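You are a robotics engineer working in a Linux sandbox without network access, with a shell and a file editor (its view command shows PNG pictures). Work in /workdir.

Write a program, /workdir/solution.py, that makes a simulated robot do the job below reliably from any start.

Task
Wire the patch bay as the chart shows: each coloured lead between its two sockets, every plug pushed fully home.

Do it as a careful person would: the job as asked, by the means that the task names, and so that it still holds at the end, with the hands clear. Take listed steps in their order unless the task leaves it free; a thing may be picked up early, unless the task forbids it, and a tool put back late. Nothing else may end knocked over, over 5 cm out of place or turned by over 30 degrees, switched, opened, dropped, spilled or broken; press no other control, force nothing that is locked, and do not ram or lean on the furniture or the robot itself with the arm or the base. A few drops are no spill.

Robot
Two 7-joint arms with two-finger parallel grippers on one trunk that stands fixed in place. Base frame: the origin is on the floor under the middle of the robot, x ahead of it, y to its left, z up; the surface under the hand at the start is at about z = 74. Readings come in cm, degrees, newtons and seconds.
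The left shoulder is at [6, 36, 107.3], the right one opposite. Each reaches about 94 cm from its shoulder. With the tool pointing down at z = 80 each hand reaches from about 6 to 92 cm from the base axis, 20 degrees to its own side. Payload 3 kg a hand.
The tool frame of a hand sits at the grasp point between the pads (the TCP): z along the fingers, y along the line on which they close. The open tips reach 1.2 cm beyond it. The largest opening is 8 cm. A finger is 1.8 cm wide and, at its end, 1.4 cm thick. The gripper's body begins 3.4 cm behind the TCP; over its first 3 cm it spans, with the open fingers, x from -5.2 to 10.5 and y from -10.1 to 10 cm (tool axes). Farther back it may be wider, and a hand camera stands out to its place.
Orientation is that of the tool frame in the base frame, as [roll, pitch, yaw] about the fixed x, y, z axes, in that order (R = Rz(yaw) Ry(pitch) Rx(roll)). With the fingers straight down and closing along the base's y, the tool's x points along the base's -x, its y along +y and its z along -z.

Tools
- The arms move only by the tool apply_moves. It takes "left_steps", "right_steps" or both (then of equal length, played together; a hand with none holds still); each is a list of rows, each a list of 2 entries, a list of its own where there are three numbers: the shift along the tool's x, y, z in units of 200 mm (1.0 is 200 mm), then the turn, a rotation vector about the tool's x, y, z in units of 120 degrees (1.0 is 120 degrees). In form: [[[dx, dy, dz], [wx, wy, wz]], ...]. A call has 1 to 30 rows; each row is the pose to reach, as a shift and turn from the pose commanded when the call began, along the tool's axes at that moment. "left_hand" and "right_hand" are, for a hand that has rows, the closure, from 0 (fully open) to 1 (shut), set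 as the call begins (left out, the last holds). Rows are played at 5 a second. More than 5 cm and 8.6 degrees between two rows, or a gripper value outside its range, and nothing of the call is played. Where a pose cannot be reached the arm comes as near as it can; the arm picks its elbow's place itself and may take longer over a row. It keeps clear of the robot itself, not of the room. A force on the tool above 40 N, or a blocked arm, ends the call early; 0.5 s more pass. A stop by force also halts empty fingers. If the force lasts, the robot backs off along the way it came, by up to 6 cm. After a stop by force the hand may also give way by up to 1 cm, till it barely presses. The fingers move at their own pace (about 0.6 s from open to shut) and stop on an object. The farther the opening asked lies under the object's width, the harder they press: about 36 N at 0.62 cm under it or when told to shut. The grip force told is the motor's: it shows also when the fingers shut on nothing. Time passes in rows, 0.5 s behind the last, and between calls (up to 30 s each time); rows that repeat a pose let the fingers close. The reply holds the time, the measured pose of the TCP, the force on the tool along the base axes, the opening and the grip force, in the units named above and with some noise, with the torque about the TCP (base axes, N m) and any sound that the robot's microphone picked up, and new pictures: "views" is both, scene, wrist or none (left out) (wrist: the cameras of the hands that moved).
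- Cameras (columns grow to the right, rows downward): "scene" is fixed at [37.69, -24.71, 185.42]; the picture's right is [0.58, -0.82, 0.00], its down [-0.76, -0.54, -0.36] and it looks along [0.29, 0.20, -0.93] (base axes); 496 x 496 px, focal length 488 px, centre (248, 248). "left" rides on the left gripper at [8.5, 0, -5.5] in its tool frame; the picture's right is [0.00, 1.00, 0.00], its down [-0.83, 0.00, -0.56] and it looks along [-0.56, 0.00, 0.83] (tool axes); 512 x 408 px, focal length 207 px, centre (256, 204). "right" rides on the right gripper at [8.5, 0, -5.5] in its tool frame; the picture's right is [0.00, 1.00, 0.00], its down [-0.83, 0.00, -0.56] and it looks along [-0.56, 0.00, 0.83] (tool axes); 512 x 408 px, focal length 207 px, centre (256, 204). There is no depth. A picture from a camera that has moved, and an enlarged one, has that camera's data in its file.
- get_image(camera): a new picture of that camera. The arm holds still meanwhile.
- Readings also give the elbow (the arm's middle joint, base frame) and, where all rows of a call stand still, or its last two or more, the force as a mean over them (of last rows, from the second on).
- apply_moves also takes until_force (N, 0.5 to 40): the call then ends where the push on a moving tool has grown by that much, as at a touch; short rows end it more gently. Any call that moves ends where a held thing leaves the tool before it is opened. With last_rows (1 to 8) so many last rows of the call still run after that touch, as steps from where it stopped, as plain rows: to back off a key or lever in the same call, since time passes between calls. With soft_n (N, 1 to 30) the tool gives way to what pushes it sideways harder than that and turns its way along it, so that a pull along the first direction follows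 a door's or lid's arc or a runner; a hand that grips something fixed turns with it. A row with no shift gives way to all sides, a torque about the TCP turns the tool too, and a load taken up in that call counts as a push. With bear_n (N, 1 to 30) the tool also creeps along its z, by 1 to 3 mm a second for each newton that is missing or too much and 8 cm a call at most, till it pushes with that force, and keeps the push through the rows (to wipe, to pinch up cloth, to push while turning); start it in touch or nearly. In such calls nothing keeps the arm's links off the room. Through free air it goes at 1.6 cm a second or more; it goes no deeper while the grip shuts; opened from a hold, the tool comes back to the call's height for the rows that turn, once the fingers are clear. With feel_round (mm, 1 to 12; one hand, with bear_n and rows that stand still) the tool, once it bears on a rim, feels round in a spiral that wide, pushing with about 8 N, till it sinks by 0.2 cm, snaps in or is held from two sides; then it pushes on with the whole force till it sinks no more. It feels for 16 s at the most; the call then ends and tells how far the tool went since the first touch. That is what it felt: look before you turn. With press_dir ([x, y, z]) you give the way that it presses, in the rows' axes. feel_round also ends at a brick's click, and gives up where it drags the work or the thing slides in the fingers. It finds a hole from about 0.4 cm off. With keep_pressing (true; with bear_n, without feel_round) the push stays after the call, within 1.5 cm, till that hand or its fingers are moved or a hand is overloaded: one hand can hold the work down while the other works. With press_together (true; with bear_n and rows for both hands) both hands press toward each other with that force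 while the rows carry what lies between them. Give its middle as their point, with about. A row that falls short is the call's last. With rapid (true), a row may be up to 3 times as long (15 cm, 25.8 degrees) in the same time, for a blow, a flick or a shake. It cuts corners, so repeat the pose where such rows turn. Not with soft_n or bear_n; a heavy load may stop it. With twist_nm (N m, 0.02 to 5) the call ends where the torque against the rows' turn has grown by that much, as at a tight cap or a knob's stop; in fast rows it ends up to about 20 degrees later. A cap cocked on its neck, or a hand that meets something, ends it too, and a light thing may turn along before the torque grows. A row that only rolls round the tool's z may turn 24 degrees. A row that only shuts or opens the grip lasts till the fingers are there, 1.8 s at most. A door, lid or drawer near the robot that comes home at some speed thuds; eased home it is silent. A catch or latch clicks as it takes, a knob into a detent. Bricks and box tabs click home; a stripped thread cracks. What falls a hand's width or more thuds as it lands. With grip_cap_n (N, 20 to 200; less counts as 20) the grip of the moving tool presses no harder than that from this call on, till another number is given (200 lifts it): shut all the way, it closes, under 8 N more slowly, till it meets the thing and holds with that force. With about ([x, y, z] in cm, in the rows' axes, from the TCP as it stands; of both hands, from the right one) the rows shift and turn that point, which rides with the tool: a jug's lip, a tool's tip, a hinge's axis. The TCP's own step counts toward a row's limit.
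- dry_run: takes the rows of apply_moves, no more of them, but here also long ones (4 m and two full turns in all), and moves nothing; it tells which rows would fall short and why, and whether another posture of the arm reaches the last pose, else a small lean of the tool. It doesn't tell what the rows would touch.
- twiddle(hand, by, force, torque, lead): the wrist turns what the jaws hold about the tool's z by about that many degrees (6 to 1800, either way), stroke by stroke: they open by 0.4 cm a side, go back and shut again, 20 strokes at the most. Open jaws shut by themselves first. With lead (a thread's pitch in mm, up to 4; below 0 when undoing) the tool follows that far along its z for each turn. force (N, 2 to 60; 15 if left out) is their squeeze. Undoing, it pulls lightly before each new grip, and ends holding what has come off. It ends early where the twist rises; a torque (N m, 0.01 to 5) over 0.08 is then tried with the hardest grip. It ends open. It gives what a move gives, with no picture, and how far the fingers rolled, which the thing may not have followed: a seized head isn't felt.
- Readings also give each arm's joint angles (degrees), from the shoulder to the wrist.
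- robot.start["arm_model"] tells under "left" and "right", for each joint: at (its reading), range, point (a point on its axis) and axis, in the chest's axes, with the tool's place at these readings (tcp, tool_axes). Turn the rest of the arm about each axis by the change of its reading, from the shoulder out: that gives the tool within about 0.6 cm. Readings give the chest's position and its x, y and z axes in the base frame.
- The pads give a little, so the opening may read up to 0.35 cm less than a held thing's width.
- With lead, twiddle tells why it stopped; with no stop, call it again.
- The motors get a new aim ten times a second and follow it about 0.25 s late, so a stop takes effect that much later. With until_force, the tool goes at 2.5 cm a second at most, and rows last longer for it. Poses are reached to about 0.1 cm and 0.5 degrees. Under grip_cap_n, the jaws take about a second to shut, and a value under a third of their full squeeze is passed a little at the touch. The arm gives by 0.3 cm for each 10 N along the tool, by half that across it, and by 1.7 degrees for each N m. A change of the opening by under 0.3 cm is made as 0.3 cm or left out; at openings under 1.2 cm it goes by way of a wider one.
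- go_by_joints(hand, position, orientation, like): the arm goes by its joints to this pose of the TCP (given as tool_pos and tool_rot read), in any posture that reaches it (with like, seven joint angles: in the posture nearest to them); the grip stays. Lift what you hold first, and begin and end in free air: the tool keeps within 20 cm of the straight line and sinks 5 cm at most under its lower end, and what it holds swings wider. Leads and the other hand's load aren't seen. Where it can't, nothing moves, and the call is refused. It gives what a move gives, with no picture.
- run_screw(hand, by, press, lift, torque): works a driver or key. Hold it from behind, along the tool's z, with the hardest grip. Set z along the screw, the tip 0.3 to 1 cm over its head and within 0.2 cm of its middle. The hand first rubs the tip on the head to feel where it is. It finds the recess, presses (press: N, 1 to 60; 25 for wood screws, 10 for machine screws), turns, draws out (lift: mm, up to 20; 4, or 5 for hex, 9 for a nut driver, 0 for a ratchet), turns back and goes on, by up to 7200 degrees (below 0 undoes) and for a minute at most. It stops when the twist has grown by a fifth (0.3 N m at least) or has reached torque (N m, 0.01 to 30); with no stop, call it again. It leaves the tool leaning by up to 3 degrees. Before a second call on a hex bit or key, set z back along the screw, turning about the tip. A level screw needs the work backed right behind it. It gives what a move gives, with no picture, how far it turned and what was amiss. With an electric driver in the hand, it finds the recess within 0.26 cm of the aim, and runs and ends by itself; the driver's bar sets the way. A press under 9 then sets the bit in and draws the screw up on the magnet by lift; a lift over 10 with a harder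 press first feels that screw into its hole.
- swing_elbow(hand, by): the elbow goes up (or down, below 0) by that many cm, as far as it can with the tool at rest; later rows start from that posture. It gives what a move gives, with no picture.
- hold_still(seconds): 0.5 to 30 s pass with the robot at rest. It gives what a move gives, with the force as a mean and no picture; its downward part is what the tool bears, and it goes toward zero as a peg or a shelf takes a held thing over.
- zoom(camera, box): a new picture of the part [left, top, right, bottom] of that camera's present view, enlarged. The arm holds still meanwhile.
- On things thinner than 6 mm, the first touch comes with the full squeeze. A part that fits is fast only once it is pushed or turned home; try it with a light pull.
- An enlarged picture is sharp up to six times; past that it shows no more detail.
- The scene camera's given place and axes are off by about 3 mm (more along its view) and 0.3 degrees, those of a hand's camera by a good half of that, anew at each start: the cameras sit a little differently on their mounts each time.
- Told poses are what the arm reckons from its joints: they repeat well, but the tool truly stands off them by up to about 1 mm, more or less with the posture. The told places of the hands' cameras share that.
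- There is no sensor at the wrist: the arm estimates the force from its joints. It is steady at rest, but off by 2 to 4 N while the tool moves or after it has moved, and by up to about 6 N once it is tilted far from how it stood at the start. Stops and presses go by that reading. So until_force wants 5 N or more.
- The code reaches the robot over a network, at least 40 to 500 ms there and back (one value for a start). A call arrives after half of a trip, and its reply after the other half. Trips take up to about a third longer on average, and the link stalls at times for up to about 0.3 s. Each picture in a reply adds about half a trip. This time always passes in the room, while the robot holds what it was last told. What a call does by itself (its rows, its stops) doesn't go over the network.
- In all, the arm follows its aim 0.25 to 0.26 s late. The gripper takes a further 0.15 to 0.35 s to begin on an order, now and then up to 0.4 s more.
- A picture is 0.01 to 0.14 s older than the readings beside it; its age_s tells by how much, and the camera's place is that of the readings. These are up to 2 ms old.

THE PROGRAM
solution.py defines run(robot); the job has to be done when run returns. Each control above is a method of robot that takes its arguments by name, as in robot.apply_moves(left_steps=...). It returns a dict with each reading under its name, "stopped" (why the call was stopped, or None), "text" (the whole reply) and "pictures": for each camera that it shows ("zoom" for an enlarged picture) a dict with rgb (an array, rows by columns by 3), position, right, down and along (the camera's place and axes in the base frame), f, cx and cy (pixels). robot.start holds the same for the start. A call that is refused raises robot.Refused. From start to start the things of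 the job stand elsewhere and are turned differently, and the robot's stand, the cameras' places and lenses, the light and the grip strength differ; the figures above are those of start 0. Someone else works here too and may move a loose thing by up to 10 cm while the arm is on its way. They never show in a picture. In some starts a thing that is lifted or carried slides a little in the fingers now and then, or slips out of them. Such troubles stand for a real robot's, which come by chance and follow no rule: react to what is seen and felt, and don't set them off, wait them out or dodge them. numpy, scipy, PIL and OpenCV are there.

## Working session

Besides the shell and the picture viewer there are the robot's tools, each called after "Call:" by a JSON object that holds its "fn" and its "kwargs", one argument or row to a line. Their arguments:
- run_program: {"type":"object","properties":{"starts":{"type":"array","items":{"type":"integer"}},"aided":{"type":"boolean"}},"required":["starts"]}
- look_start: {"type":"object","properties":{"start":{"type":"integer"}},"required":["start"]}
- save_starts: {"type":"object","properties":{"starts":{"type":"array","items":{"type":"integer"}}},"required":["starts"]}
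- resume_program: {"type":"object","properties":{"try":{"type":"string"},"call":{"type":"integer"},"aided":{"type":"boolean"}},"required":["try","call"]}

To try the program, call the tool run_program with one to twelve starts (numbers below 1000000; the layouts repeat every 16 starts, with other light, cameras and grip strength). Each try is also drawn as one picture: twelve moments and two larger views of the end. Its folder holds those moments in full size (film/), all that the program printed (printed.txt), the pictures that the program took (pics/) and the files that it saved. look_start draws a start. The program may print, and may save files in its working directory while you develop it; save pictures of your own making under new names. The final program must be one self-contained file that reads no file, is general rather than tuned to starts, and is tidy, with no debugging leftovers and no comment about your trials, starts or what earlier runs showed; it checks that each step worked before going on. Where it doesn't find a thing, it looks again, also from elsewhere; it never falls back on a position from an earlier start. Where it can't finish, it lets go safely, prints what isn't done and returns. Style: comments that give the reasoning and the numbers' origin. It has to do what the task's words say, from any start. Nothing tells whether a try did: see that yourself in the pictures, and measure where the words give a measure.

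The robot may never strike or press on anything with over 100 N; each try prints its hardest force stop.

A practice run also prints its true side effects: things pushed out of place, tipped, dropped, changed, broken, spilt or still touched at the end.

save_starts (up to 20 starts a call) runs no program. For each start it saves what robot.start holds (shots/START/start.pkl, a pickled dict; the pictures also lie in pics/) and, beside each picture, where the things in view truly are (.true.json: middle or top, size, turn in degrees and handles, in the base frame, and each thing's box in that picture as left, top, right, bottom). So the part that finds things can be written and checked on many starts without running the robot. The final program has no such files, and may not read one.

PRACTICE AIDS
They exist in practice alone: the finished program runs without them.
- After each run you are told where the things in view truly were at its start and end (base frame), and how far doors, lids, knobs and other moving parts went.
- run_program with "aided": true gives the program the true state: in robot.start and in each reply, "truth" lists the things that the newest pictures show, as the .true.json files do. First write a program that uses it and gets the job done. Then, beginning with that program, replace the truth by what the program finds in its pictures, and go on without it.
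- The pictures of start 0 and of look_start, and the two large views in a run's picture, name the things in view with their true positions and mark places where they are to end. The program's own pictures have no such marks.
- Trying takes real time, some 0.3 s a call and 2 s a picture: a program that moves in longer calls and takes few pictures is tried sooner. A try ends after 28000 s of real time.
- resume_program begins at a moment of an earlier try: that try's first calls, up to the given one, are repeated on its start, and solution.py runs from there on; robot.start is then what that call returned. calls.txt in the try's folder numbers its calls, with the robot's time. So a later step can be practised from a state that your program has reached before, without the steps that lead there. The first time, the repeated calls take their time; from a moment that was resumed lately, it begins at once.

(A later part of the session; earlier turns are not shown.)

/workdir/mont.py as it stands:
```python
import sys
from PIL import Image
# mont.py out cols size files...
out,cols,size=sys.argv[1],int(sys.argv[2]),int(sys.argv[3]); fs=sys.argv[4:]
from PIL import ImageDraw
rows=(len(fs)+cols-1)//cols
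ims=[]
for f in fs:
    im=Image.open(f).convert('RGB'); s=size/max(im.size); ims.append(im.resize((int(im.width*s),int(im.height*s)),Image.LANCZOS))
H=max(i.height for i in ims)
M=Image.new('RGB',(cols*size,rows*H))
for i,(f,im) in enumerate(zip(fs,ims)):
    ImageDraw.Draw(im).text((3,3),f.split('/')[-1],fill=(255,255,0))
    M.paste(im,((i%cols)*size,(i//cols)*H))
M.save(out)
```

```bash
cd /workdir && sed -n '/^class Job/,$p' solution.py | sed -n '1,420p'
```

```text
class Job:
    """What is known of the table, and the steps of the work."""

    def __init__(self, robot):
        self.arms = Arms(robot)
        self.scene = View(robot.start["pictures"]["scene"])
        self.bay = None
        self.home = None        # the bay's place when a hand first had hold of it, by a cord or a plug
        self.marks = ring_marks()
        self.chart = None
        self.loose = {}         # colour: its plugs, as last seen lying about
        self.expected = {}      # colour: where to look for it first
        self.caught = set()     # colours whose cords run under the bay
        self.lifted = set()     # colours whose leads have hung free
        self.shunned = []       # places of picks that failed
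        self.holds = {}         # hand: how it last took a plug
        self.seated = {}        # socket: colour
        self.proud = {}         # socket: how far its plug was last seen to stand out
        self.turns = collections.Counter()      # colour: turns spent on it
        self.failures = 0       # steps that have failed in a row

    # ---- getting about

    def parking(self, hand):
        return hand_pose([46, 36 * SIDE[hand], CRUISE + 3], -45 * SIDE[hand])

    def way(self, hand, pose):
        """Up to cruising height, over, and down to the pose."""
        start = self.arms.pose(hand)
        if np.linalg.norm((pose - start)[:2]) < 1.0:
            return [pose]
        return [at_height(end, max(end[2], CRUISE - 2)) for end in (start, pose)] + [pose]

    def travel(self, hand, pose, opening=None, room=28):
        """Send a hand to a pose.  The other one makes room: as a rule, one and a half hands' widths."""
        paths = {hand: self.way(hand, pose)}
        other = OTHER[hand]
        if SIDE[other] * (self.arms.pose(other)[1] - pose[1]) < room:
            away = self.parking(other)
            away[1] = SIDE[other] * max(36, SIDE[other] * pose[1] + room + 2)
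            paths[other] = self.way(other, away)[:2]
        self.arms.move(paths, openings=None if opening is None else {hand: opening})

    def park(self):
        """Both arms go to their own side, into a known posture: the elbows drift with every cycle."""
        arms = self.arms
        for hand in sorted(HANDS, key=lambda hand: SIDE[hand] * arms.pose(hand)[1]):
            if np.abs(arms.joints(hand) - PARKED).max() > 10:
                try:
                    arms.go_by_joints(hand, self.parking(hand), PARKED)
                except Trouble:
                    arms.move({hand: self.way(hand, self.parking(hand))})
                    arms.go_by_joints(hand, self.parking(hand), PARKED)

    def rise(self, hand, height=CRUISE + 3):
        """Bring a hand up from among the cords on the bay.

        The camera may be under an arch of cord, and would lift the bay by it.  So the hand
        draws back, camera last, and feels its way up; if it is held, it tries other ways out.
        7 N is above the noise of the force and below the 9 N that begin to pull a plug.
        """
        arms = self.arms
        start = arms.pose(hand)
        start = hand_pose([*start[:2], max(start[2], self.bay.origin[2] + 6.1)], start[3])
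        # After a push the arm's aim lies below the hand, so the first lift can fall short.
        for _ in range(2):
            if arms.pose(hand)[2] > start[2] - 0.5 or arms.move({hand: [start]}, 0.8, until_force=7):
                break
        for draw, swing in ((5, 0), (5, 35), (0, 45), (5, -35), (0, -45), (8, 0), (-4, 0), (0, 0)):
            low = start + np.r_[draw * heading(start[3]), swing, 0, 0]
            if arms.move({hand: [low]}, 0.8, until_force=6):
                # A cord round a finger would drag the bay, but slides off upward.
                low = (start + arms.pose(hand)) / 2
                arms.move({hand: [low]}, 2.0)
            if not arms.move({hand: [at_height(low, ARCH)]}, 0.8, until_force=7):
                arms.move({hand: [at_height(low, height)]})
                self.track_bay(arms.look(hand, self.bay.origin, 15))
                return
            arms.move({hand: [low]}, 2.0)
        raise Trouble(f"the {hand} hand is caught in a cord")

    # ---- the first look round

    def spot_bay(self):
        """Find the bay afresh, first in the pictures at hand, then from other places."""
        middle = Bay([66, 0, TABLE + BAY_HEIGHT, 0, 0, 0])      # where both arms can work
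        if self.bay is None:
            fits = [search_bay(view, middle, self.marks) for view in self.arms.first_view.values()]
            bay, count = max(fits, key=lambda fit: fit[1])
            if count >= 13:
                self.bay = bay
                return
        for hand, x, y in (("left", 56, 4), ("right", 62, -10), ("left", 62, 14), ("right", 50, -4)):
            self.travel(hand, hand_pose([x, y, CRUISE + 3]), 8)
            bay, count = search_bay(self.arms.look(hand), Bay([x + 8, y, *middle.pose[2:]]), self.marks)
            if count >= 13:
                self.bay = bay
                return
        raise Trouble("the bay was not found")

    def track_bay(self, view):
        """Bring the bay's pose up to date: it is loose, and tugged cords shift it."""
        bay, count = refine_bay(view, self.bay, self.marks)
        # Twelve rings also fit a bay that has moved by one column; only the lettering rules that out.
        if count < 15:
            found, more = search_bay(view, self.bay, self.marks)
            if more > count + 1:
                bay, count = found, more
        if count >= 6:
            self.bay = bay
        return count >= 6

    def note_home(self):
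        if self.home is None:
            self.home = self.bay.origin

    def calibrate_cameras(self):
        """Both hands look at the rings, turned left, turned right and tipped toward the chart."""
        self.spot_bay()
        self.arms.camera_error = {hand: np.zeros(6) for hand in HANDS}
        views = []
        for back, yaw, pitch in ((4, -45, 0), (4, 45, 0), (17, 0, -35)):
            self.arms.move({hand: [hand_pose(self.bay.origin + [-back, 13.5 * SIDE[hand], 18], yaw, pitch)]
                            for hand in HANDS}, openings=dict.fromkeys(HANDS, 8))
            views += [(hand, self.arms.look(hand)) for hand in HANDS]
        errors, self.bay, misfit = calibrate(views, self.bay)
        if misfit > 0.2:
            raise Trouble("the cameras don't agree on the bay's place")
        self.arms.camera_error = errors

    def chart_views(self):
        """Pictures that may show the chart, cheapest first; the arms can hide it from the scene camera."""
        yield self.scene
        for hand, back, aside, height in (("left", 20, 3, 24), ("right", 12, 3, 26),
                                          ("left", 17, 13, 20), ("right", 17, 13, 20)):
            self.travel(hand, hand_pose(self.bay.origin + [-back, aside * SIDE[hand], height], 0, -40), 8)
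            # The chart need not stand square behind the bay.
            for shift in (0, -12, 12):
                yield self.arms.look(hand, chart_place(self.bay, shift), 26)
        self.park()
        yield View(self.arms.call("get_image", camera="scene")["pictures"]["scene"])

    def find_chart(self):
        for view in self.chart_views():
            if chart := read_chart(view, self.bay):
                return chart
        raise Trouble("the chart could not be read")

    def survey(self):
        """Find the bay, the chart and the leads."""
        self.calibrate_cameras()
        chart = self.find_chart()
        side_view = {hand: hand_pose([53, 30 * SIDE[hand] - 2, CRUISE + 2]) for hand in HANDS}
        # From here the whole panel shows in front of the fingers.
        self.arms.move({"left": [hand_pose(self.bay.origin + [-2, 0, 15], self.bay.yaw)],
                        "right": [shifted(side_view["right"], [0, min(self.bay.origin[1], 0), 0])]})
        view = self.arms.look("left", self.bay.origin, 13)
        if not self.track_bay(view):
            raise Trouble("the bay was lost")
        self.marks = ring_marks() + print_marks(view, self.bay)
        self.arms.move({hand: [side_view[hand]] for hand in HANDS})
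        self.chart, self.loose = chart, {colour: [] for colour in chart}
        for hand in HANDS:
            middle = np.array([58, side_view[hand][1], TABLE])
            self.note_plugs(self.arms.look(hand, middle, 24), middle)
        for colour, plugs in self.loose.items():
            if plugs:
                self.expected[colour] = max(plugs, key=lambda plug: plug.rating).centre

    def order(self):
        """The leads in the order in which they are least in each other's way."""
        def cost(plug, sockets, others):
            return self.best_grip("left", plug, BY_PIN, sockets, others)[0]

        def harm(first, second):
            firsts, seconds = self.loose[first], self.loose[second]
            if not firsts or not seconds:
                return 0.0
            # The first's seated plugs may keep the hand from the second's; the second's from the first's.
            seated = min(cost(plug, self.chart[first], []) - cost(plug, [], []) for plug in seconds)
            crowded = min(cost(plug, [], seconds) for plug in firsts)
            # The second's cord may lie across the first's plugs.
            cords = np.vstack([plug.cord() for plug in seconds])
            across = np.mean([distance(plug.points(), cords) < 2.0 for plug in firsts])
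            # If it runs under the bay, the hand has to rise at that edge, best before cords stand there.
            edge = cords[np.abs(self.bay.gap(cords) - 0.5) < 1.5]
            sockets = np.array([self.bay.socket(socket) for socket in self.chart[first]])
            rising = 0.5 + 3.0 * (1 - ramp(distance(edge, sockets), 7, 15)) if len(edge) else 0.0
            # Otherwise clear the table from the bay outward.
            farther = self.bay.gap(self.expected[first]) > self.bay.gap(self.expected[second])
            return 3.0 * (seated > 1) + 3.0 * (crowded > TIGHT) + 2.0 * across + rising + 0.1 * farther

        table = {pair: harm(*pair) for pair in itertools.permutations(self.chart, 2)}
        return list(min(itertools.permutations(self.chart),
                        key=lambda order: sum(table[pair] for pair in itertools.combinations(order, 2))))

    # ---- finding a plug and choosing how to take it

    def note_plugs(self, view, middle, wanted=None):
        """Bring the list of loose plugs up to date in the part of the table that a view shows."""
        for colour, known in self.loose.items():
            found = []
            if self.open_sockets(colour):
                # A dropped plug may also lie on a cord, lean on something or lie on the panel.
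                for height in (BARREL_R, 2.5, BAY_HEIGHT + BARREL_R):
                    found += [plug for plug in find_plugs(view, colour, middle, TABLE + height)
                              if plug.rating > CLEAR and self.could_lie_there(plug, view)]
                    if found or colour != wanted:
                        break
            self.loose[colour] = found + [plug for plug in known if not view.shows(plug.points()).all()
                                          and all(plug.apart(other) > 2 for other in found)]

    def could_lie_there(self, plug, view):
        """A plug found at a guessed height must have something under it, and not be a seated one."""
        barrels = [self.bay.socket(socket) + (SEATED_TOP - BARREL_HALF) * UP for socket in self.seated]
        if any(np.linalg.norm(view.at_height(view.pixel(barrel), plug.centre[2]) - plug.centre) < 1.5
               for barrel in barrels):
            return False
        return (self.bay.gap(plug.centre) < -0.3) == (plug.centre[2] > self.bay.origin[2])

    def look_for(self, hand, colour, point):
        """Look at the table round a point, from the side away from the bay; gives the view."""
        aside = np.sign(point[1] - self.bay.origin[1]) if self.bay.gap(point) < 12 else SIDE[hand]
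        if self.arms.stretch(hand, point + [0, 10 * aside, 0]) > REACH:
            aside = SIDE[hand]
        self.travel(hand, hand_pose([point[0] - 1, point[1] + 10 * aside, CRUISE - 2]), PICK_OPENING)
        view = self.arms.look(hand, point + [2, 0, 0], 16)
        bay, count = refine_bay(view, self.bay, self.marks)
        if count >= 10:
            self.bay = bay
        self.note_plugs(view, point, colour)
        return view

    def grip_pose(self, hand, plug, hold, depth, pitch=0, roll=0):
        """The pose that has the plug's axis depth cm beyond the TCP, and the camera on the pin's side."""
        point = plug.centre + hold.along * plug.axis
        # The hand follows a slanting plug only as far as it must to keep the barrel out of the pads.
        pitch += np.clip(plug.pose[4] - np.clip(plug.pose[4], -15, 8), -20, 20)
        pose = hand_pose(point, self.arms.yaw_for(hand, point, plug.axis)[0], pitch, roll)
        return shifted(pose, -depth * tool_axes(pose)[:, 2])

    def intrusion(self, points, sockets, plugs):
        """How deep points are in the table, the bay, plugs in these sockets or these loose ones."""
        over_panel = self.bay.local(points)[:, 2]
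        depths = [TABLE - points[:, 2], np.minimum(CHEEK + 0.1 - over_panel, 0.2 - self.bay.gap(points))]
        for socket in sockets:
            apart = np.linalg.norm((points - self.bay.socket(socket))[:, :2], axis=1)
            depths.append(np.minimum(BARREL_HALF - BOOT_END + 0.4 - over_panel, 1.4 - apart))
        depths += [0.4 - plug.clearance(points) for plug in plugs]
        return max(np.max(depths), 0.0)

    def best_grip(self, hand, plug, hold, sockets, others):
        """Cost, pose and opening of the best grip: a high, leaning or narrow one may clear what is near."""
        others = [other for other in others if 1.0 < plug.apart(other) < 14]
        options = []
        for pitch, roll, play in itertools.product((0, -8), (0, -4, 4, -8, 8, -13, 13), (1.55, 0.75)):
            opening = hold.width + play
            points = hand_points(opening) @ tool_axes(self.grip_pose(hand, plug, hold, 0, pitch, roll)).T
            # The pads' ends are 1.2 cm beyond the TCP, so 0.95 is the last depth that holds.
            for depth in (0.62, 0.73, 0.84, 0.95):
                pose = self.grip_pose(hand, plug, hold, depth, pitch, roll)
                awkward = 2 * (depth - 0.62) + 0.04 * (abs(roll) - pitch) + 0.5 * (play < 1)
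                intrusion = self.intrusion(pose[:3] + points, sockets, others)
                options.append((TIGHT * intrusion / 0.5 + awkward, pose, opening))
            if options[0][0] == 0:
                break
        return min(options, key=lambda option: option[0])

    def plan_grip(self, hand, plug, hold):
        return self.best_grip(hand, plug, hold, self.seated, sum(self.loose.values(), []))

    def giver_cost(self, hand, point, colour):
        """What speaks against this hand picking at that point and the other one plugging in."""
        socket = self.open_sockets(colour)[0]
        picking = self.arms.stretch(hand, point)
        plugging = self.arms.stretch(OTHER[hand], self.bay.socket(socket))
        return (HOPELESS * (picking > REACH) + DETOUR * (not self.can_plug(OTHER[hand], socket))
                + 0.1 * max(picking, plugging))

    def pick_cost(self, hand, colour, plug, hold, view):
        """What speaks against this way of taking the plug."""
        point = plug.centre + hold.along * plug.axis
        # Any lead's colour where the fingers come down means a cord in their way.
        sweep = grid(np.linspace(-0.9, 0.9, 5), np.linspace(-2.4, 2.4, 17))
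        sweep = sweep[np.abs(sweep[:, 1]) > hold.width / 2 + 0.3]
        sweep = point + sweep @ [plug.axis, np.cross(UP, plug.axis)]
        cords = max((view.sample(view.paint(c), sweep[None]) > 0.8).mean() for c in HUES)
        failed = sum(np.linalg.norm(place - point) < 1.2 for place in self.shunned)
        grip = self.plan_grip(hand, plug, hold)[0]
        hopeless = grip > TIGHT or failed >= 2 or self.arms.yaw_for(hand, point, plug.axis)[1] < 5
        doubt = max(SURE - plug.rating, 0)
        cost = grip + min(40 * cords, 3) + 10 * failed + 100 * doubt + HOPELESS * hopeless
        if hold is BY_PIN and colour not in self.caught:
            return cost + self.giver_cost(hand, point, colour)
        # A lead that is only moved may have to be pulled free, so the firmest hold is the cheapest.
        cost += DETOUR + {BY_BARREL: 1, BY_CORD: 3, BY_PIN: 9}[hold]
        stretch = self.arms.stretch(hand, point)
        return cost + HOPELESS * (stretch > REACH) + 0.1 * stretch

    def choose_pick(self, colour):
        """Look for the lead where it is expected, then all over; gives hand, plug, hold and a view."""
        x, y, _ = self.bay.origin
        places = [np.array([px, y + dy, TABLE]) for px, dy in
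                  ((45, 0), (62, 28), (62, -30), (43, 24), (43, -24), (x, 4), (x, -4), (72, 38), (72, -42))]
        anchor = self.anchor(colour)
        if anchor is not None:
            places = [place for place in places if np.linalg.norm(place - anchor) < 42]
        if colour in self.expected:
            places.sort(key=lambda place: np.linalg.norm(place - self.expected[colour]))
            places.insert(0, self.expected[colour])
        best = HOPELESS, None
        for place in places:
            looker = min(HANDS, key=lambda hand: self.giver_cost(hand, place, colour))
            view = self.look_for(looker, colour, place)
            plugs = [plug for plug in self.loose[colour] if view.shows(plug.points()).all()]
            entries = [cord_entry(view, colour, plug, self.bay) for plug in plugs]
            if colour not in self.lifted and any(entry is not None for entry in entries):
                self.caught.add(colour)
            for hand, plug, hold in itertools.product(HANDS, plugs, (BY_PIN, BY_BARREL, BY_CORD)):
                cost = self.pick_cost(hand, colour, plug, hold, view) + (hand != looker)
                if cost < best[0]:
                    best = cost, (hand, plug, hold, view)
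            ends = sum(plug.rating > SURE for plug in self.loose[colour]) + (anchor is not None)
            if ends >= 2 or best[0] < (HOPELESS if colour in self.caught else DETOUR):
                break
        if best[1] is None:
            raise Blocked(f"no {colour} plug was found that the fingers can get at")
        return best[1]

    def pick(self, hand, colour, plug, hold, wide):
        """Close the fingers on the plug; gives its pose as found from close by."""
        arms = self.arms
        self.expected[colour] = plug.centre
        self.shunned.append(plug.centre + hold.along * plug.axis)
        self.loose[colour] = [other for other in self.loose[colour] if plug.apart(other) > 1.0]
        above = self.grip_pose(hand, plug, BY_PIN, 11.0)
        self.travel(hand, shifted(above, -1.2 * plug.axis), PICK_OPENING)
        plug = fix_plug(wide, arms.look(hand, plug.centre + 0.9 * plug.axis, 5.5), colour, plug)
        if plug.rating < CLEAR - 0.1:
            raise Trouble(f"the {colour} plug is not where it was")
        # Within the measuring error of lying flat, the table's height is the better figure.
        if (plug.centre + BY_PIN.along * plug.axis)[2] < TABLE + BARREL_R + 0.2 and plug.pose[4] > -15:
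            plug = Plug(np.r_[plug.pose[:2], TABLE + BARREL_R, plug.pose[3], 0], plug.rating)
        cost, pose, opening = self.plan_grip(hand, plug, hold)
        if cost > TIGHT + 2:
            raise Trouble(f"the fingers have no room at the {colour} plug")
        pose[3] = above[3] + wrap(pose[3] - above[3])
        # Lower than 5 cm up the hand could meet the bay, had that been moved; so it feels its way.
        over = shifted(pose, 5.2 * UP)
        arms.move({hand: [shifted(pose, 7.0 * UP), over]}, 2.0, openings={hand: opening})
        arms.arrive(hand, over)
        descent = [shifted(pose, z * UP) for z in (1.2, 0.9, 0.6, 0.4, 0.2, 0.1, 0)]
        touched = arms.move({hand: descent}, 0.5, until_force=10)
        if touched and arms.pose(hand)[2] > pose[2] + 0.35:
            raise Trouble(f"something is in the way of the {colour} plug")
        self.take(hand, hold)
        if not -0.15 < arms.width(hand) - hold.width < 0.25:
            arms.grip(hand, opening)
            raise Trouble(f"the fingers missed the {colour} plug's {hold.name}")
        self.shunned.pop()
        return plug

    def take(self, hand, hold):
        self.holds[hand] = hold
        self.arms.grip(hand, 0)

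    def check_hold(self, hand, colour):
        if self.arms.width(hand) < self.holds[hand].width - 0.25:
            raise Trouble(f"the {colour} plug has slipped out of the fingers")

    # ---- carrying and laying down

    def anchor(self, colour):
        """Where the lead is plugged in already, if it is."""
        return next((self.bay.socket(socket) for socket, c in self.seated.items() if c == colour), None)

    def free_spot(self, colour, wish):
        """A place near the wished one, in front of the bay, that is clear of other leads."""
        clutter = [part for c, plugs in self.loose.items() if c != colour
                   for plug in plugs for part in (plug.points(), plug.cord())]
        clutter = np.vstack([*clutter, self.bay.origin])
        anchor = self.anchor(colour)

        def cost(spot):
            lying = spot + np.arange(0, 9, 2)[:, None] * [1, 0, 0]
            taut = 0 if anchor is None else max(np.linalg.norm((spot - anchor)[:2]) - TETHER, 0)
            return (np.linalg.norm((spot[:2] - wish)) + 3 * max(8 - distance(lying, clutter), 0)
                    + 3 * max(13 - self.bay.gap(spot), 0) + 20 * taut)

        return min(grid(np.arange(NEAR_X, 60, 2), wish[1] + np.arange(-20, 21, 2), [TABLE]), key=cost)

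    def hang(self, hand, colour, plug):
        """Lift the lead until it hangs free; near the bay with a feel for a cord that is caught."""
        arms = self.arms
        start = arms.pose(hand)
        top = hand_pose([*start[:2], HANG], start[3])
        if self.bay.gap(plug.cord()).min() < 5:
            # A tug of about 8 N would drag the bay.
            if arms.move({hand: [shifted(start, 2 * UP), at_height(top, TABLE + 28)]}, 1.5, until_force=6):
                self.caught.add(colour)
                self.put_back(hand, start)
                raise Trouble(f"the {colour} cord is caught")
        arms.move({hand: [shifted(arms.pose(hand), 2.0 * UP), top]}, 3.5)
        self.check_hold(hand, colour)

    def draw_out(self, hand, colour, plug, view):
        """Lift a lead whose cord runs under the bay.

        A level pull would drag the bay along.  A pull straight up at its edge (up to 13 N) eases
        that edge and lets the cord slide out.  The edge hangs on the cord meanwhile and follows
        the hand, so the hand steers it back wherever it drifts.
        """
        arms, before = self.arms, self.bay
        self.note_home()
        entry = cord_entry(view, colour, plug, before)
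        if entry is None:
            entry = min(plug.cord()[::-1], key=lambda point: max(before.gap(point), 0.5))
        start = arms.pose(hand)
        slack = (entry - start[:3]) * [1, 1, 0]
        # The pull tips the plug, which leaves the cord about 1.5 cm behind the fingers.
```

```bash
cd /workdir && P=runs/051_start298/pics; python mont.py v/a.png 5 320 $P/{455,458,461,463,465,479,481,489,495}_zoom.png $P/497_right.png $P/510_zoom.png $P/512_right.png $P/{528,532,534,536,550,552,568,570,578,584}_zoom.png $P/586_right.png $P/{596,600,603,619,629,631,643}_zoom.png
```

```text
(no output)
```

View /workdir/v/a.png

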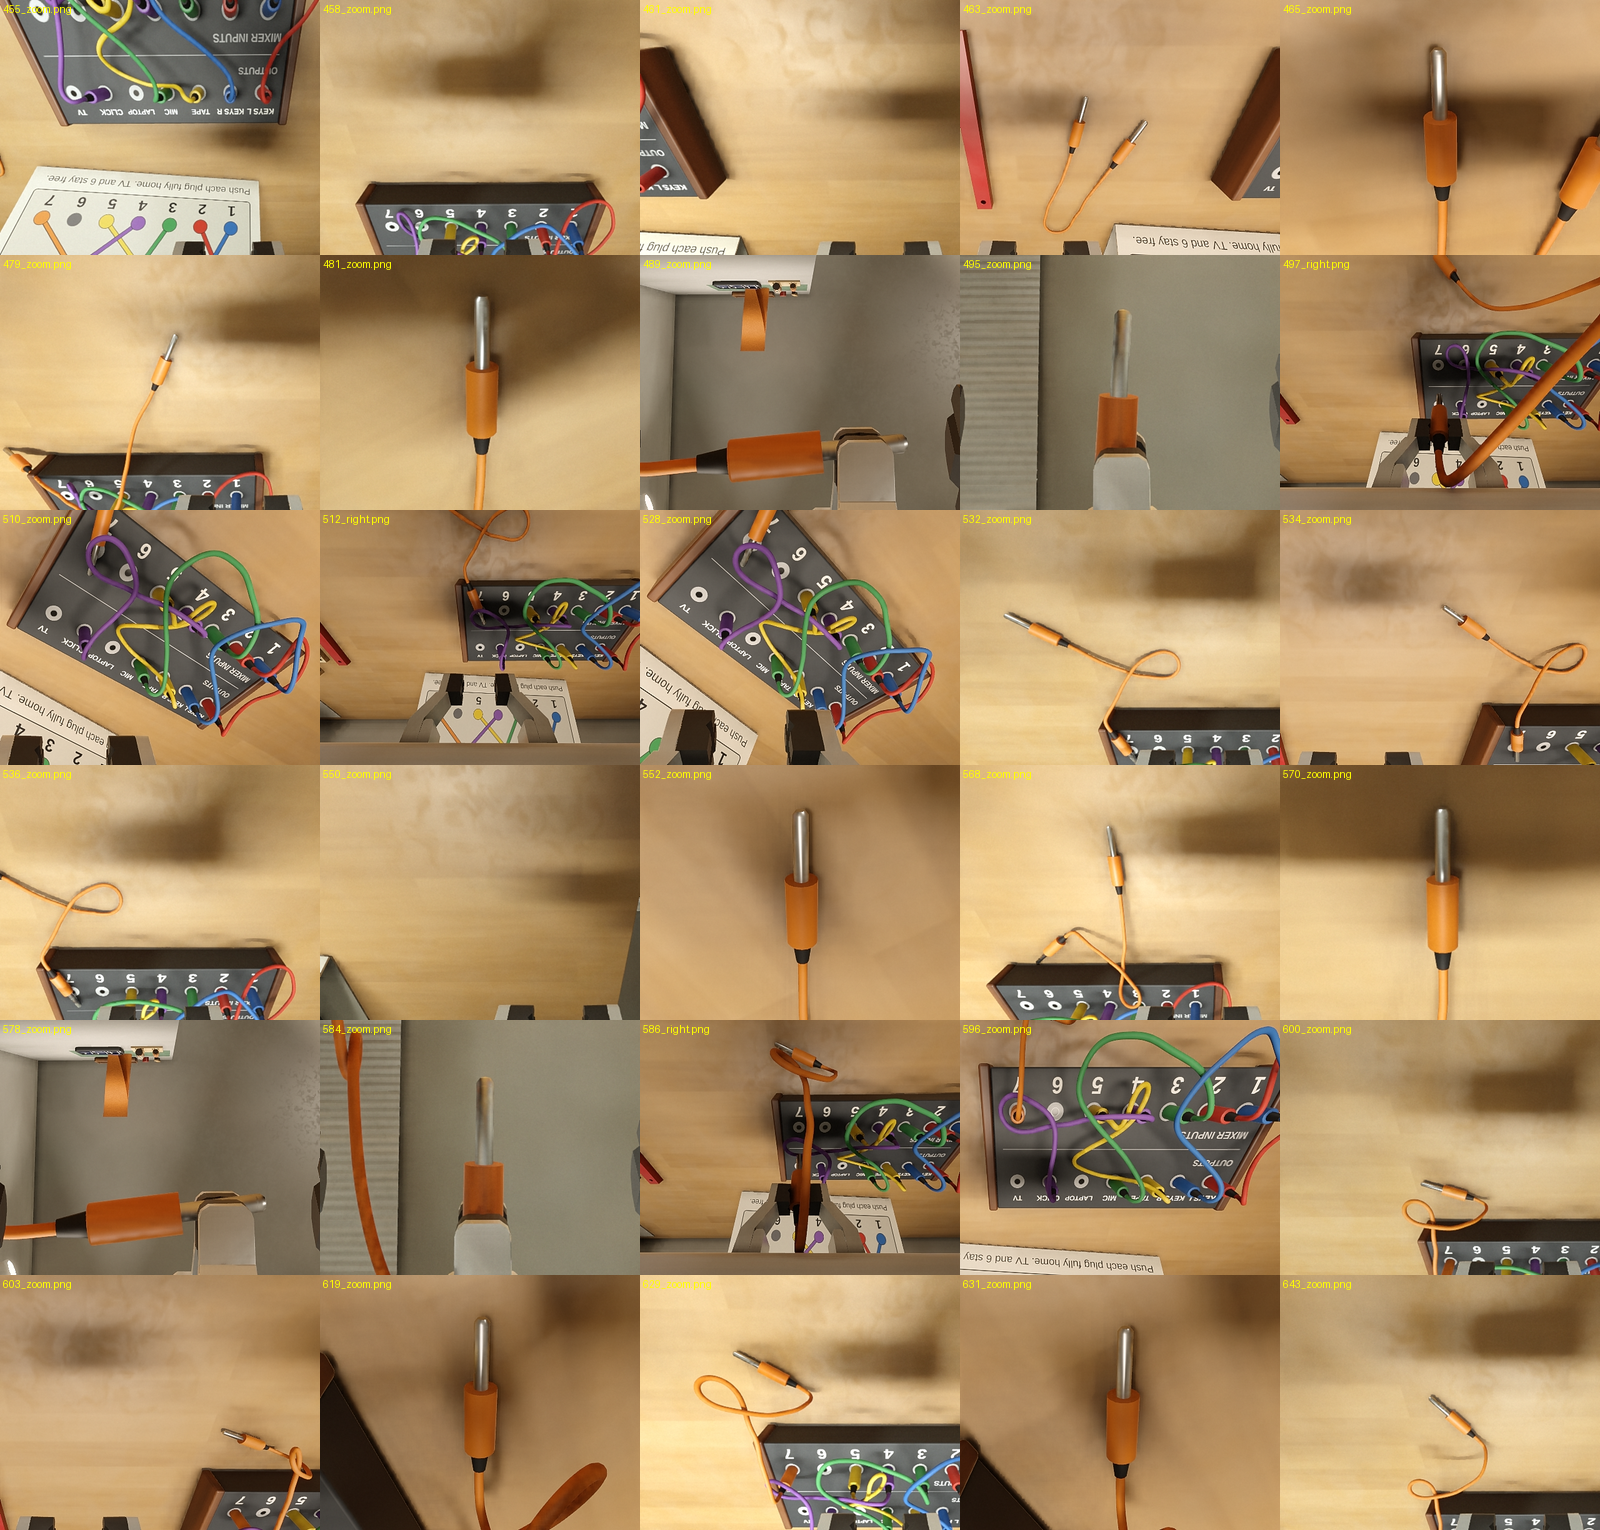

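```bash
cd /workdir && sed -n '/^class Job/,$p' solution.py | sed -n '420,900p'
```

```text
        # The pull tips the plug, which leaves the cord about 1.5 cm behind the fingers.
        outside = entry + 1.5 * before.outward(entry)
        pose = hand_pose([*outside[:2], TABLE + max(0.8 * np.linalg.norm(slack), 8)], start[3])
        arms.move({hand: [shifted(start, 0.2 * slack + 4.5 * UP), pose]}, 2.0)
        edge = before.local(entry)[:2]
        while pose[2] < HANG:
            pose[2] = min(pose[2] + 3.5, HANG)
            arms.move({hand: [pose]}, 1.2)
            self.check_hold(hand, colour)
            pull = -arms.force(hand)[2]
            if pull > 4:
                self.track_bay(arms.look(hand))
                drift = self.bay.world(edge) - before.world(edge)
                if drift[2] > 3.5 or pull > 25:
                    self.put_back(hand, start)
                    raise Trouble(f"the {colour} cord is stuck under the bay")
                pose[:2] -= np.clip(drift[:2], -3, 3)
        self.track_bay(arms.look(hand, self.bay.origin, 18))
        self.caught.discard(colour)

    def bring(self, hand, spot, stage, other_path):
        """Carry the hanging lead round the bay's corner and lower it, so that its far plug
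        lands at spot and falls over pointing away from the bay."""
        start, other = self.arms.pose(hand), OTHER[hand]
        # The stiff cord comes down about 8 cm behind the fingers.
        over = hand_pose([spot[0] - 8, spot[1], HANG])
        corner = hand_pose([min(start[0], over[0] + 6), start[1], HANG])
        self.arms.move({hand: [corner, over, stage], other: [self.arms.pose(other), *other_path]},
                       3.5, openings={other: PASS_OPENING})

    def put_down(self, hand, colour):
        """Lay the held plug in front of the bay, pointing away from it, where either hand can take it."""
        anchor = self.anchor(colour)
        if anchor is None:
            # A slack cord curls and draws the far plug up to 15 cm aside.  So that one is set
            # down by the bay's corner, well away from the table's edge, and trails behind.
            side = 1 if self.bay.local(self.arms.pose(hand)[:3])[1] > 0 else -1
            corner = self.bay.world((BAY_HALF + [1, 9]) * [-1, side])
            self.travel(hand, hand_pose([*corner[:2], HANG]))
            spot = self.free_spot(colour, self.bay.world([-22, -3 * side])[:2])
        else:
            spot = self.free_spot(colour, anchor[:2] - [TETHER, 0])
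        self.loose[colour], self.expected[colour] = [], spot
        if self.holds[hand] is END_ON:
            # It hangs pin down: slanted, it can only fall over one way.
            low = hand_pose(spot + [5.0, 0, 4.6], 0, 40)
            self.travel(hand, shifted(low, 6 * UP), room=44)
            self.release(hand, low, 8)
            # The cord may stay hanging on a pad's ledge; with the hand rolled it slides off.
            top = [*low[:2], TABLE + 16]
            self.arms.move({hand: [hand_pose(top, roll=roll) for roll in (0, 55, -55, 0)]})
        else:
            low = hand_pose(spot + 2.5 * UP)
            self.travel(hand, shifted(low, 6 * UP))
            self.release(hand, low, PASS_OPENING)
        self.arms.move({hand: [hand_pose([*low[:2], CRUISE + 3])]})

    def put_back(self, hand, pose):
        self.arms.move({hand: [shifted(pose, 8 * UP)]})
        self.release(hand, shifted(pose, 2 * UP), PASS_OPENING)

    def release(self, hand, low, opening):
        self.arms.move({hand: [low]}, 0.5, until_force=8)
        self.arms.grip(hand, opening)
        self.arms.move({hand: [shifted(low, 6 * UP)]})

    # ---- the handover

    def watch_pose(self, hand, target):
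        """From here the hand's camera looks level at a target in the other hand, clear of its body."""
        return hand_pose(target + [0, 14 * SIDE[hand], -1], -90 * SIDE[hand], -45)

    def measure_hold(self, hand, colour):
        """Pose of the plug in this hand (tool axes), as the other hand's camera sees it."""
        self.check_hold(hand, colour)
        pose, by_pin = self.arms.pose(hand), self.holds[hand] is BY_PIN
        middle = pose[:3] + tool_axes(pose) @ ([-2.0, 0, 2.6] if by_pin else [0, 0, 3.2])
        centre, axis, rating = held_plug(self.arms.look(OTHER[hand], middle, 4.5), colour,
                                         pose[:3], tool_axes(pose), by_pin)
        if rating < 0.22:
            raise Trouble(f"the {colour} plug can't be seen in the {hand} hand")
        return centre, axis

    def hand_over(self, giver, colour, slant):
        """Pass the plug to the other hand, which stands watching; gives the pose in which that one shows it.

        The taker will have to be pitched by slant for the plug to hang upright.
        """
        arms, taker = self.arms, OTHER[giver]
        centre, axis = self.measure_hold(giver, colour)
        sag = np.degrees(np.arctan2(axis[2], axis[0]))
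        if not (-70 < sag < 15 and -4.8 < centre @ axis < -2.2):
            raise Trouble(f"the {colour} plug has shifted in the fingers")
        # The hands lean toward each other by the same angle, with their cameras underneath.
        stage, watch = arms.pose(giver), arms.pose(taker)
        lean = -45 + (sag + slant) / 2
        give = hand_pose(stage[:3] + [0, 2 * SIDE[giver], 0], -90 * SIDE[giver], lean)

        def reach(short, above):
            pose = hand_pose(give[:3] + tool_axes(give) @ (centre + (END_ON.along - short) * axis),
                             -90 * SIDE[taker], lean)
            return shifted(pose, -above * tool_axes(pose)[:, 0])

        # The taker comes from above, over the cord, once the giver's body has swung out of the way.
        ready = reach(8, 4)
        arms.move({giver: [0.3 * stage + 0.7 * give, give], taker: [at_height(watch, ready[2] + 1), ready]},
                  openings={taker: PICK_OPENING})
        arms.arrive(giver, give)
        give = arms.pose(giver)
        grasp = reach(0, -0.2)
        for opening in (PICK_OPENING, 1.8, 3.5):
            # The last stretch is sideways, so that the fingers' edges comb the cord off the barrel.
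            arms.move({taker: [reach(3, 2.2), reach(0, 2.0), grasp]}, 1.4, openings={taker: opening})
            arms.arrive(taker, grasp)
            self.take(taker, END_ON)
            # With the cord pinched beside it, the barrel would squirt out under the push.
            if abs(arms.width(taker) - END_ON.width) < 0.13:
                break
            arms.grip(taker, 3.5)
            arms.move({taker: [reach(0, 2.0), reach(3, 2.2)]}, 1.4)
        else:
            arms.move({taker: [reach(8, 4)]})
            raise Trouble(f"the {taker} hand missed the {colour} plug's barrel")
        arms.grip(giver, PASS_OPENING)
        upright = hand_pose(give[:3] + [0, 5 * SIDE[taker], 3])
        watch = self.watch_pose(giver, upright[:3] - 3.2 * UP)
        arms.move({giver: [shifted(give, -5 * tool_axes(give)[:, 2]), watch],
                   taker: [grasp, 0.7 * grasp + 0.3 * upright, upright]})
        return upright

    # ---- plugging in

    def nearer_hand(self, socket):
        return min(HANDS, key=lambda hand: self.arms.stretch(hand, self.bay.socket(socket)))

    def can_plug(self, hand, socket):
        return hand == self.nearer_hand(socket) or self.arms.stretch(hand, self.bay.socket(socket)) <= REACH

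    def slant(self, hand, socket):
        """The pitch that keeps the wrist 1.5 cm within reach; past 10 degrees the camera meets a plug."""
        excess = self.arms.stretch(hand, self.bay.socket(socket)) - (ARM + WRIST_ASIDE - 1.5)
        return -np.clip(np.degrees(excess / WRIST_BEHIND), 0, 10)

    def insert(self, hand, colour, socket, spiral, centre, axis):
        """Push the plug, which lies so in tool axes, into the socket and let go; gives whether it went in."""
        arms = self.arms
        pitch = np.degrees(np.arctan2(axis[2], axis[0])) - 90
        # Past these limits the hand's body would meet the plugs beside the socket.
        if not -17 < pitch < 15 or centre[2] < 0.3:
            raise Trouble(f"the {colour} plug has shifted in the fingers")
        tip = centre + PIN_TIP * axis

        def aim(height):
            pose = hand_pose(self.bay.socket(socket) + height * UP, self.bay.yaw, pitch)
            return shifted(pose, -tool_axes(pose) @ tip)

        def depth():
            pose = arms.pose(hand)
            return self.bay.socket(socket)[2] - (pose[:3] + tool_axes(pose) @ tip)[2]

        for height in (7.0, 13.0):
            self.travel(hand, aim(height))
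            view = arms.look(hand)
            if self.track_bay(view):
                break
        else:
            raise Trouble("the bay can't be made out")
        ring = self.bay.socket(socket) + 0.2 * UP + BARREL_R * heading(np.arange(0, 360, 15))
        crossed = max(view.sample(view.paint(c), ring[None]).max() for c in HUES) > 0.6
        arms.move({hand: [aim(max(-depth(), 5.0)), aim(0.7)]}, 1.6)
        arms.arrive(hand, aim(0.7))
        self.check_hold(hand, colour)
        reply = arms.play({hand: [arms.pose(hand)] * 3},
                          bear_n=PUSH, feel_round=spiral, press_dir=axis.tolist())
        snapped = "snap" in reply["text"]
        self.check_hold(hand, colour)
        # On a cord that lies across the ring, a plug may snap in and still stand 0.1 cm proud.
        if (crossed or not snapped) and depth() > 0.5:
            snapped |= self.push(hand)
            self.check_hold(hand, colour)
        # The pin is 3 cm long.  Half of that in is in, and the inspection sees to the rest.
        if not snapped and depth() < 1.8:
            arms.move({hand: [shifted(arms.pose(hand), 3 * UP)]}, 2.0)
            self.rise(hand)
            return False
        self.seated[socket] = colour
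        self.note_home()
        self.let_go(hand, socket)
        if not snapped:
            self.press_home(hand, socket)
        return True

    def push(self, hand):
        """Push on a plug that binds; gives whether it snapped home.

        The hand yields sideways, so that the socket steers it.  It also twists to and fro, which
        works out a cord that lies across the socket's ring and is pinched under the barrel.
        """
        pose = self.arms.pose(hand)
        twists = [0] * 4 + [7, 14, 7, 0, -7, -14, -7, 0] * 2 + [0]
        reply = self.arms.play({hand: [pose + [0, 0, 0, twist, 0, 0] for twist in twists]},
                               bear_n=30, soft_n=2, press_dir=(-UP @ tool_axes(pose)).tolist())
        return "snap" in reply["text"]

    def way_home(self):
        return (self.home - self.bay.origin) * [1, 1, 0]

    def handles(self):
        """Seated plugs by which to slide the bay back, the best first; none while it is near its place.

        It may be 5 cm off, and 3.5 leaves a margin.  A pull that passes within 5 cm
        of its middle turns it by no more than about 2 degrees to the cm.
        """
        if not self.seated or np.linalg.norm(self.way_home()) < 3.5:
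            return []
        across = np.cross(UP, unit(self.way_home()))
        lever = {socket: abs((self.bay.socket(socket) - self.bay.origin) @ across) for socket in self.seated}
        return sorted((socket for socket in lever if lever[socket] < 5), key=lever.get)

    def let_go(self, hand, socket):
        """Let go of the plug in a socket; if cords have dragged the bay, slide that back by it first."""
        arms = self.arms
        if socket in self.handles():
            start, way = arms.pose(hand), self.way_home()
            # The bay slides at 8 to 14 N, so 25 means that something is in its way.
            arms.move({hand: [shifted(start, unit(way) * min(np.linalg.norm(way), 6))]}, 0.5, until_force=25)
            self.bay = Bay(shifted(self.bay.pose, (arms.pose(hand) - start)[:3] * [1, 1, 0]))
        # 2.5 cm frees the barrel and keeps the fingers off the plugs next to it.
        arms.grip(hand, 2.5)
        self.rise(hand)

    def take_seated(self, hand, socket):
        """Close the fingers on the barrel of a plug that stands in its socket; gives whether it is there."""
        arms = self.arms
        slant = self.slant(hand, socket)
        self.travel(hand, hand_pose(self.bay.socket(socket) + 15 * UP, self.bay.yaw, slant), 2.5)
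        self.track_bay(arms.look(hand))
        height = SEATED_TOP - BARREL_HALF - END_ON.along + self.proud.get(socket, 0.0)
        pose = hand_pose(self.bay.socket(socket) + height * UP, self.bay.yaw, slant)
        arms.move({hand: [shifted(pose, 10 * UP), shifted(pose, 4 * UP)]}, 1.6)
        arms.move({hand: [pose]}, 0.5, until_force=15)
        self.take(hand, END_ON)
        if arms.width(hand) < END_ON.width - 0.25:
            del self.seated[socket]
        return socket in self.seated

    def press_home(self, hand, socket):
        """Take a plug that stands in its socket afresh, now in line with it, and push."""
        if self.take_seated(hand, socket):
            self.push(hand)
        self.proud.pop(socket, None)
        self.let_go(hand, socket)

    def seat(self, hand, colour, socket, upright):
        """Plug in what the hand shows to the other one from the upright pose."""
        if self.insert(hand, colour, socket, 5, *self.measure_hold(hand, colour)):
            return
        # It may have turned in the fingers on the way, so it is measured once more.
        self.show(hand, upright)
        if not self.insert(hand, colour, socket, 9, *self.measure_hold(hand, colour)):
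            raise Trouble(f"the {colour} plug didn't find its socket")

    def show(self, hand, upright):
        other = OTHER[hand]
        watch = self.watch_pose(other, upright[:3] - 3.2 * UP)
        self.arms.move({hand: [upright], other: [shifted(watch, [0, 8 * SIDE[other], 3]), watch]},
                       3.5, openings={other: PASS_OPENING})

    # ---- one plug from the table to its socket

    def open_sockets(self, colour):
        """The front socket comes first: from there the cord hangs clear of the back row."""
        return [socket for socket in sorted(self.chart[colour]) if socket not in self.seated]

    def wire(self, colour):
        """Bring one plug of the lead to its socket, or else to a place from where that can be done."""
        arms, socket = self.arms, self.open_sockets(colour)[0]
        giver, plug, hold, view = self.choose_pick(colour)
        plug = self.pick(giver, colour, plug, hold, view)
        taker, anchor, mouth = OTHER[giver], self.anchor(colour), self.bay.socket(socket)
        direct = hold is BY_PIN and colour not in self.caught and self.can_plug(taker, socket)
        if anchor is None:
            if colour in self.caught:
                self.draw_out(giver, colour, plug, view)
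            else:
                self.hang(giver, colour, plug)
            self.lifted.add(colour)
        self.loose[colour] = []
        if not direct:
            self.put_down(giver, colour)
            return
        if anchor is None:
            spot = self.free_spot(colour, mouth[:2] - [23, 0])
            stage = hand_pose([spot[0] + 3, (spot[1] + mouth[1]) / 2, CRUISE - 1])
        else:
            # The cord ties this plug to the seated one, so the hands meet close to that.
            stage = hand_pose([min(anchor[0], mouth[0]) - 11, (anchor[1] + mouth[1]) / 2, CRUISE - 1])
        watch = self.watch_pose(taker, stage[:3] + [2.2, 0, -1.6])
        if anchor is None:
            self.bring(giver, spot, stage, [shifted(watch, [0, 14 * SIDE[taker], 0]), watch])
            self.expected[colour] = spot + [4, 0, 0]
        else:
            arms.move({giver: [shifted(arms.pose(giver), 8 * UP), stage], taker: [arms.pose(taker), watch]},
                      openings={taker: PASS_OPENING})
        self.seat(taker, colour, socket, self.hand_over(giver, colour, self.slant(taker, socket)))

    def replug(self, colour):
        """A lead's loose end can't be got at: pull its seated plug, which drags that end out,
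        and lay it in front of the bay on the way back to the socket."""
        arms = self.arms
        socket = next(socket for socket in self.chart[colour] if socket in self.seated)
        hand = self.nearer_hand(socket)
        if not self.take_seated(hand, socket):
            self.let_go(hand, socket)
            return
        del self.seated[socket]
        self.proud.pop(socket, None)
        axis = -UP @ tool_axes(arms.pose(hand))
        arms.move({hand: [shifted(arms.pose(hand), 4.5 * UP)]}, 0.5)
        self.rise(hand, ARCH)
        if arms.move({hand: [at_height(arms.pose(hand), HANG)]}, 1.5, until_force=7):
            # The cord is wound round other plugs, and would lift the bay: the plug goes back as it came.
            if not self.insert(hand, colour, socket, 9, -END_ON.along * axis, axis):
                raise Trouble(f"the {colour} plug didn't find its socket again")
            return
        spot = self.free_spot(colour, self.bay.socket(socket)[:2] - [22, 0])
        # The cord leaves this hold on the camera's side, and hangs some 4 cm out.
        upright = hand_pose([spot[0] + 4, spot[1], CRUISE + 2])
        arms.move({hand: [at_height(upright, HANG)]}, 3.5)
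        self.show(hand, upright)
        self.loose[colour], self.expected[colour] = [], spot
        self.seat(hand, colour, socket, upright)

    def make_safe(self, colour=None):
        """After a failed step: bring both hands up and apart, and lay down what is held."""
        arms = self.arms
        holding = [hand for hand in HANDS if arms.now[hand + "_grasp_force"] > 5 and arms.width(hand) > 0.15]
        keeper = holding[0] if holding and colour else None
        for hand in sorted(HANDS, key=lambda hand: hand == keeper):
            try:
                if hand in holding and hand != keeper:
                    arms.grip(hand, arms.width(hand) + 1.2)
                pose = arms.pose(hand)
                if pose[4] < -25:
                    # Leaning toward the other hand: the empty one backs out the way it came.
                    back = pose if hand == keeper else shifted(pose, -5 * tool_axes(pose)[:, 2])
                    aside = 0 if hand == keeper else 16 * SIDE[hand]
                    arms.move({hand: [back, hand_pose(back[:3] + [0, aside, 0])]})
                elif pose[2] < ARCH and self.seated and self.bay.gap(pose[:3]) < 0:
                    self.rise(hand)
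                elif pose[2] < CRUISE:
                    arms.move({hand: [at_height(pose, CRUISE)]}, 2.5)
                if hand == keeper:
                    self.put_down(hand, colour)
            except Trouble:
                arms.grip(hand, PASS_OPENING)

    # ---- the whole job

    def attempt(self, step, colour=None):
        """Do a step from the parked posture; gives the trouble, if any, with the hands made safe."""
        try:
            self.park()
            step()
        except Trouble as trouble:
            self.make_safe(colour)
            self.failures += 1
            if self.failures >= PATIENCE:
                raise Trouble(f"nothing works any more, last of all: {trouble}") from None
            return trouble
        self.failures = 0
        return None

    def wire_all(self, queue):
        """Work through the leads, each until it is wired or its turns are used up."""
        self.shunned = []
        fruitless = 0
        while queue := [c for c in queue if self.open_sockets(c) and self.turns[c] < TURNS]:
            colour = queue[0]
            socket = self.open_sockets(colour)[0]
            trouble = self.attempt(lambda: self.wire(colour), colour)
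            self.turns[colour] += 4 if isinstance(trouble, Blocked) else 1
            fruitless = 0 if socket in self.seated else fruitless + 1
            # Moving a lead and picking it afresh takes two turns; after twice that, something else is needed.
            if isinstance(trouble, Blocked) or fruitless >= 4:
                fruitless = 0
                if self.anchor(colour) is None:
                    queue = queue[1:] + [colour]        # it waits until the others are out of its way
                else:
                    self.attempt(lambda: self.replug(colour), colour)

    def inspect(self):
        """Look along the panel from several places, and note how far each plug stands out."""
        def settled(found):
            # A cord across the barrel's edge makes it seem higher, so a high figure needs a second
            # view, and of several figures the lower quartile counts.
            return len(found) > 1 or min(found, default=np.inf) < SEATED_TOP + PROUD

        tops, feet = {socket: [] for socket in self.seated}, set()
        for count, places in enumerate(((24, 8), (8, 24), (16, 16), (30, 0), (0, 30))):
            if count >= 2 and all(map(settled, tops.values())):
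                break
            eyes = {hand: self.bay.world([-23 + 0.2 * aside, aside * SIDE[hand]]) + 16 * UP
                    for hand, aside in zip(HANDS, places)}
            self.arms.move({hand: [hand_pose(eye, bearing(self.bay.origin - eye), -35)]
                            for hand, eye in eyes.items()}, openings=dict.fromkeys(HANDS, 8))
            for hand in HANDS:
                view = self.arms.look(hand, self.bay.origin + 2 * UP, 13)
                if self.track_bay(view):
                    for socket, found in tops.items():
                        top = barrel_top(view, self.bay, self.seated[socket], socket)
                        found += [] if top is None else [top]
                        if barrel_foot_shows(view, self.bay, self.seated[socket], socket):
                            feet.add(socket)
        tops = {socket: sorted(found)[len(found) // 4] for socket, found in tops.items() if settled(found)}
        # The plugs are each other's gauge, which takes out what error the pictures share.
        level = np.clip(np.median([SEATED_TOP, *tops.values()]), SEATED_TOP - PROUD, SEATED_TOP + PROUD)
        # Where the top is hidden, a barrel that reaches down to the panel bears out what was felt.
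        self.proud.update(dict.fromkeys(feet, 0.0))
        self.proud.update({socket: top - level for socket, top in tops.items()})

    def finish(self, queue):
        """Wire all leads and inspect them; mend what is amiss, and look again.

        A plug that stands out is pressed up to twice, one that can't be seen once.
        """
        presses = collections.Counter()
        for _ in range(4):
            self.wire_all(queue)
            if self.attempt(self.inspect):
                continue
            doubtful = [socket for socket in self.seated
                        if (self.proud[socket] > PROUD and presses[socket] < 2 if socket in self.proud
                            else not presses[socket])] or self.handles()[:1]
            if not doubtful and not any(map(self.open_sockets, queue)):
                return
            for socket in doubtful:
                presses[socket] += 1
                self.attempt(lambda: self.press_home(self.nearer_hand(socket), socket))

    def undone(self):
        """What is missing of the job, in words."""
        if self.chart is None:
            return ["the bay or the chart could not be made out, so nothing is wired"]
        faults = []
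        for colour, sockets in self.chart.items():
            for socket in sockets:
                name = f"{'front' if socket[0] == FRONT else 'back'} socket {socket[1]}"
                if socket not in self.seated:
                    faults.append(f"the {colour} lead is not plugged into {name}")
                elif self.proud.get(socket, 0.0) > 1.5 * PROUD:
                    faults.append(f"the {colour} plug in {name} seems not to be fully home")
        if self.home is not None and np.linalg.norm(self.way_home()) > 5:
            faults.append("the bay has been dragged out of its place")
        return faults

    def run(self):
        for _ in range(4):
            try:
                self.survey()
                break
            except Trouble as trouble:
                print(f"Looking again: {trouble}.")
        else:
            return
        queue = self.order()
        self.finish(queue)


def run(robot):
    job = Job(robot)
    try:
        job.run()
    except Exception as error:      # whatever it was, the hands must end empty and clear
        print(f"Stopped early: {error!r}")
        with contextlib.suppress(Trouble):
            job.make_safe()
    with contextlib.suppress(Trouble):
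        job.park()
    for fault in job.undone():
        print(f"Not done: {fault}.")
```

```bash
cd /workdir && P=runs/051_start298/pics; python mont.py v/a.png 5 320 $P/{130,132,150,160,163,172,179}_zoom.png $P/181_right.png $P/{191,196,198,200,209,211,213}_zoom.png $P/220_right.png $P/{228,233}_zoom.png $P/235_right.png $P/247_zoom.png
```

```text
(no output)
```

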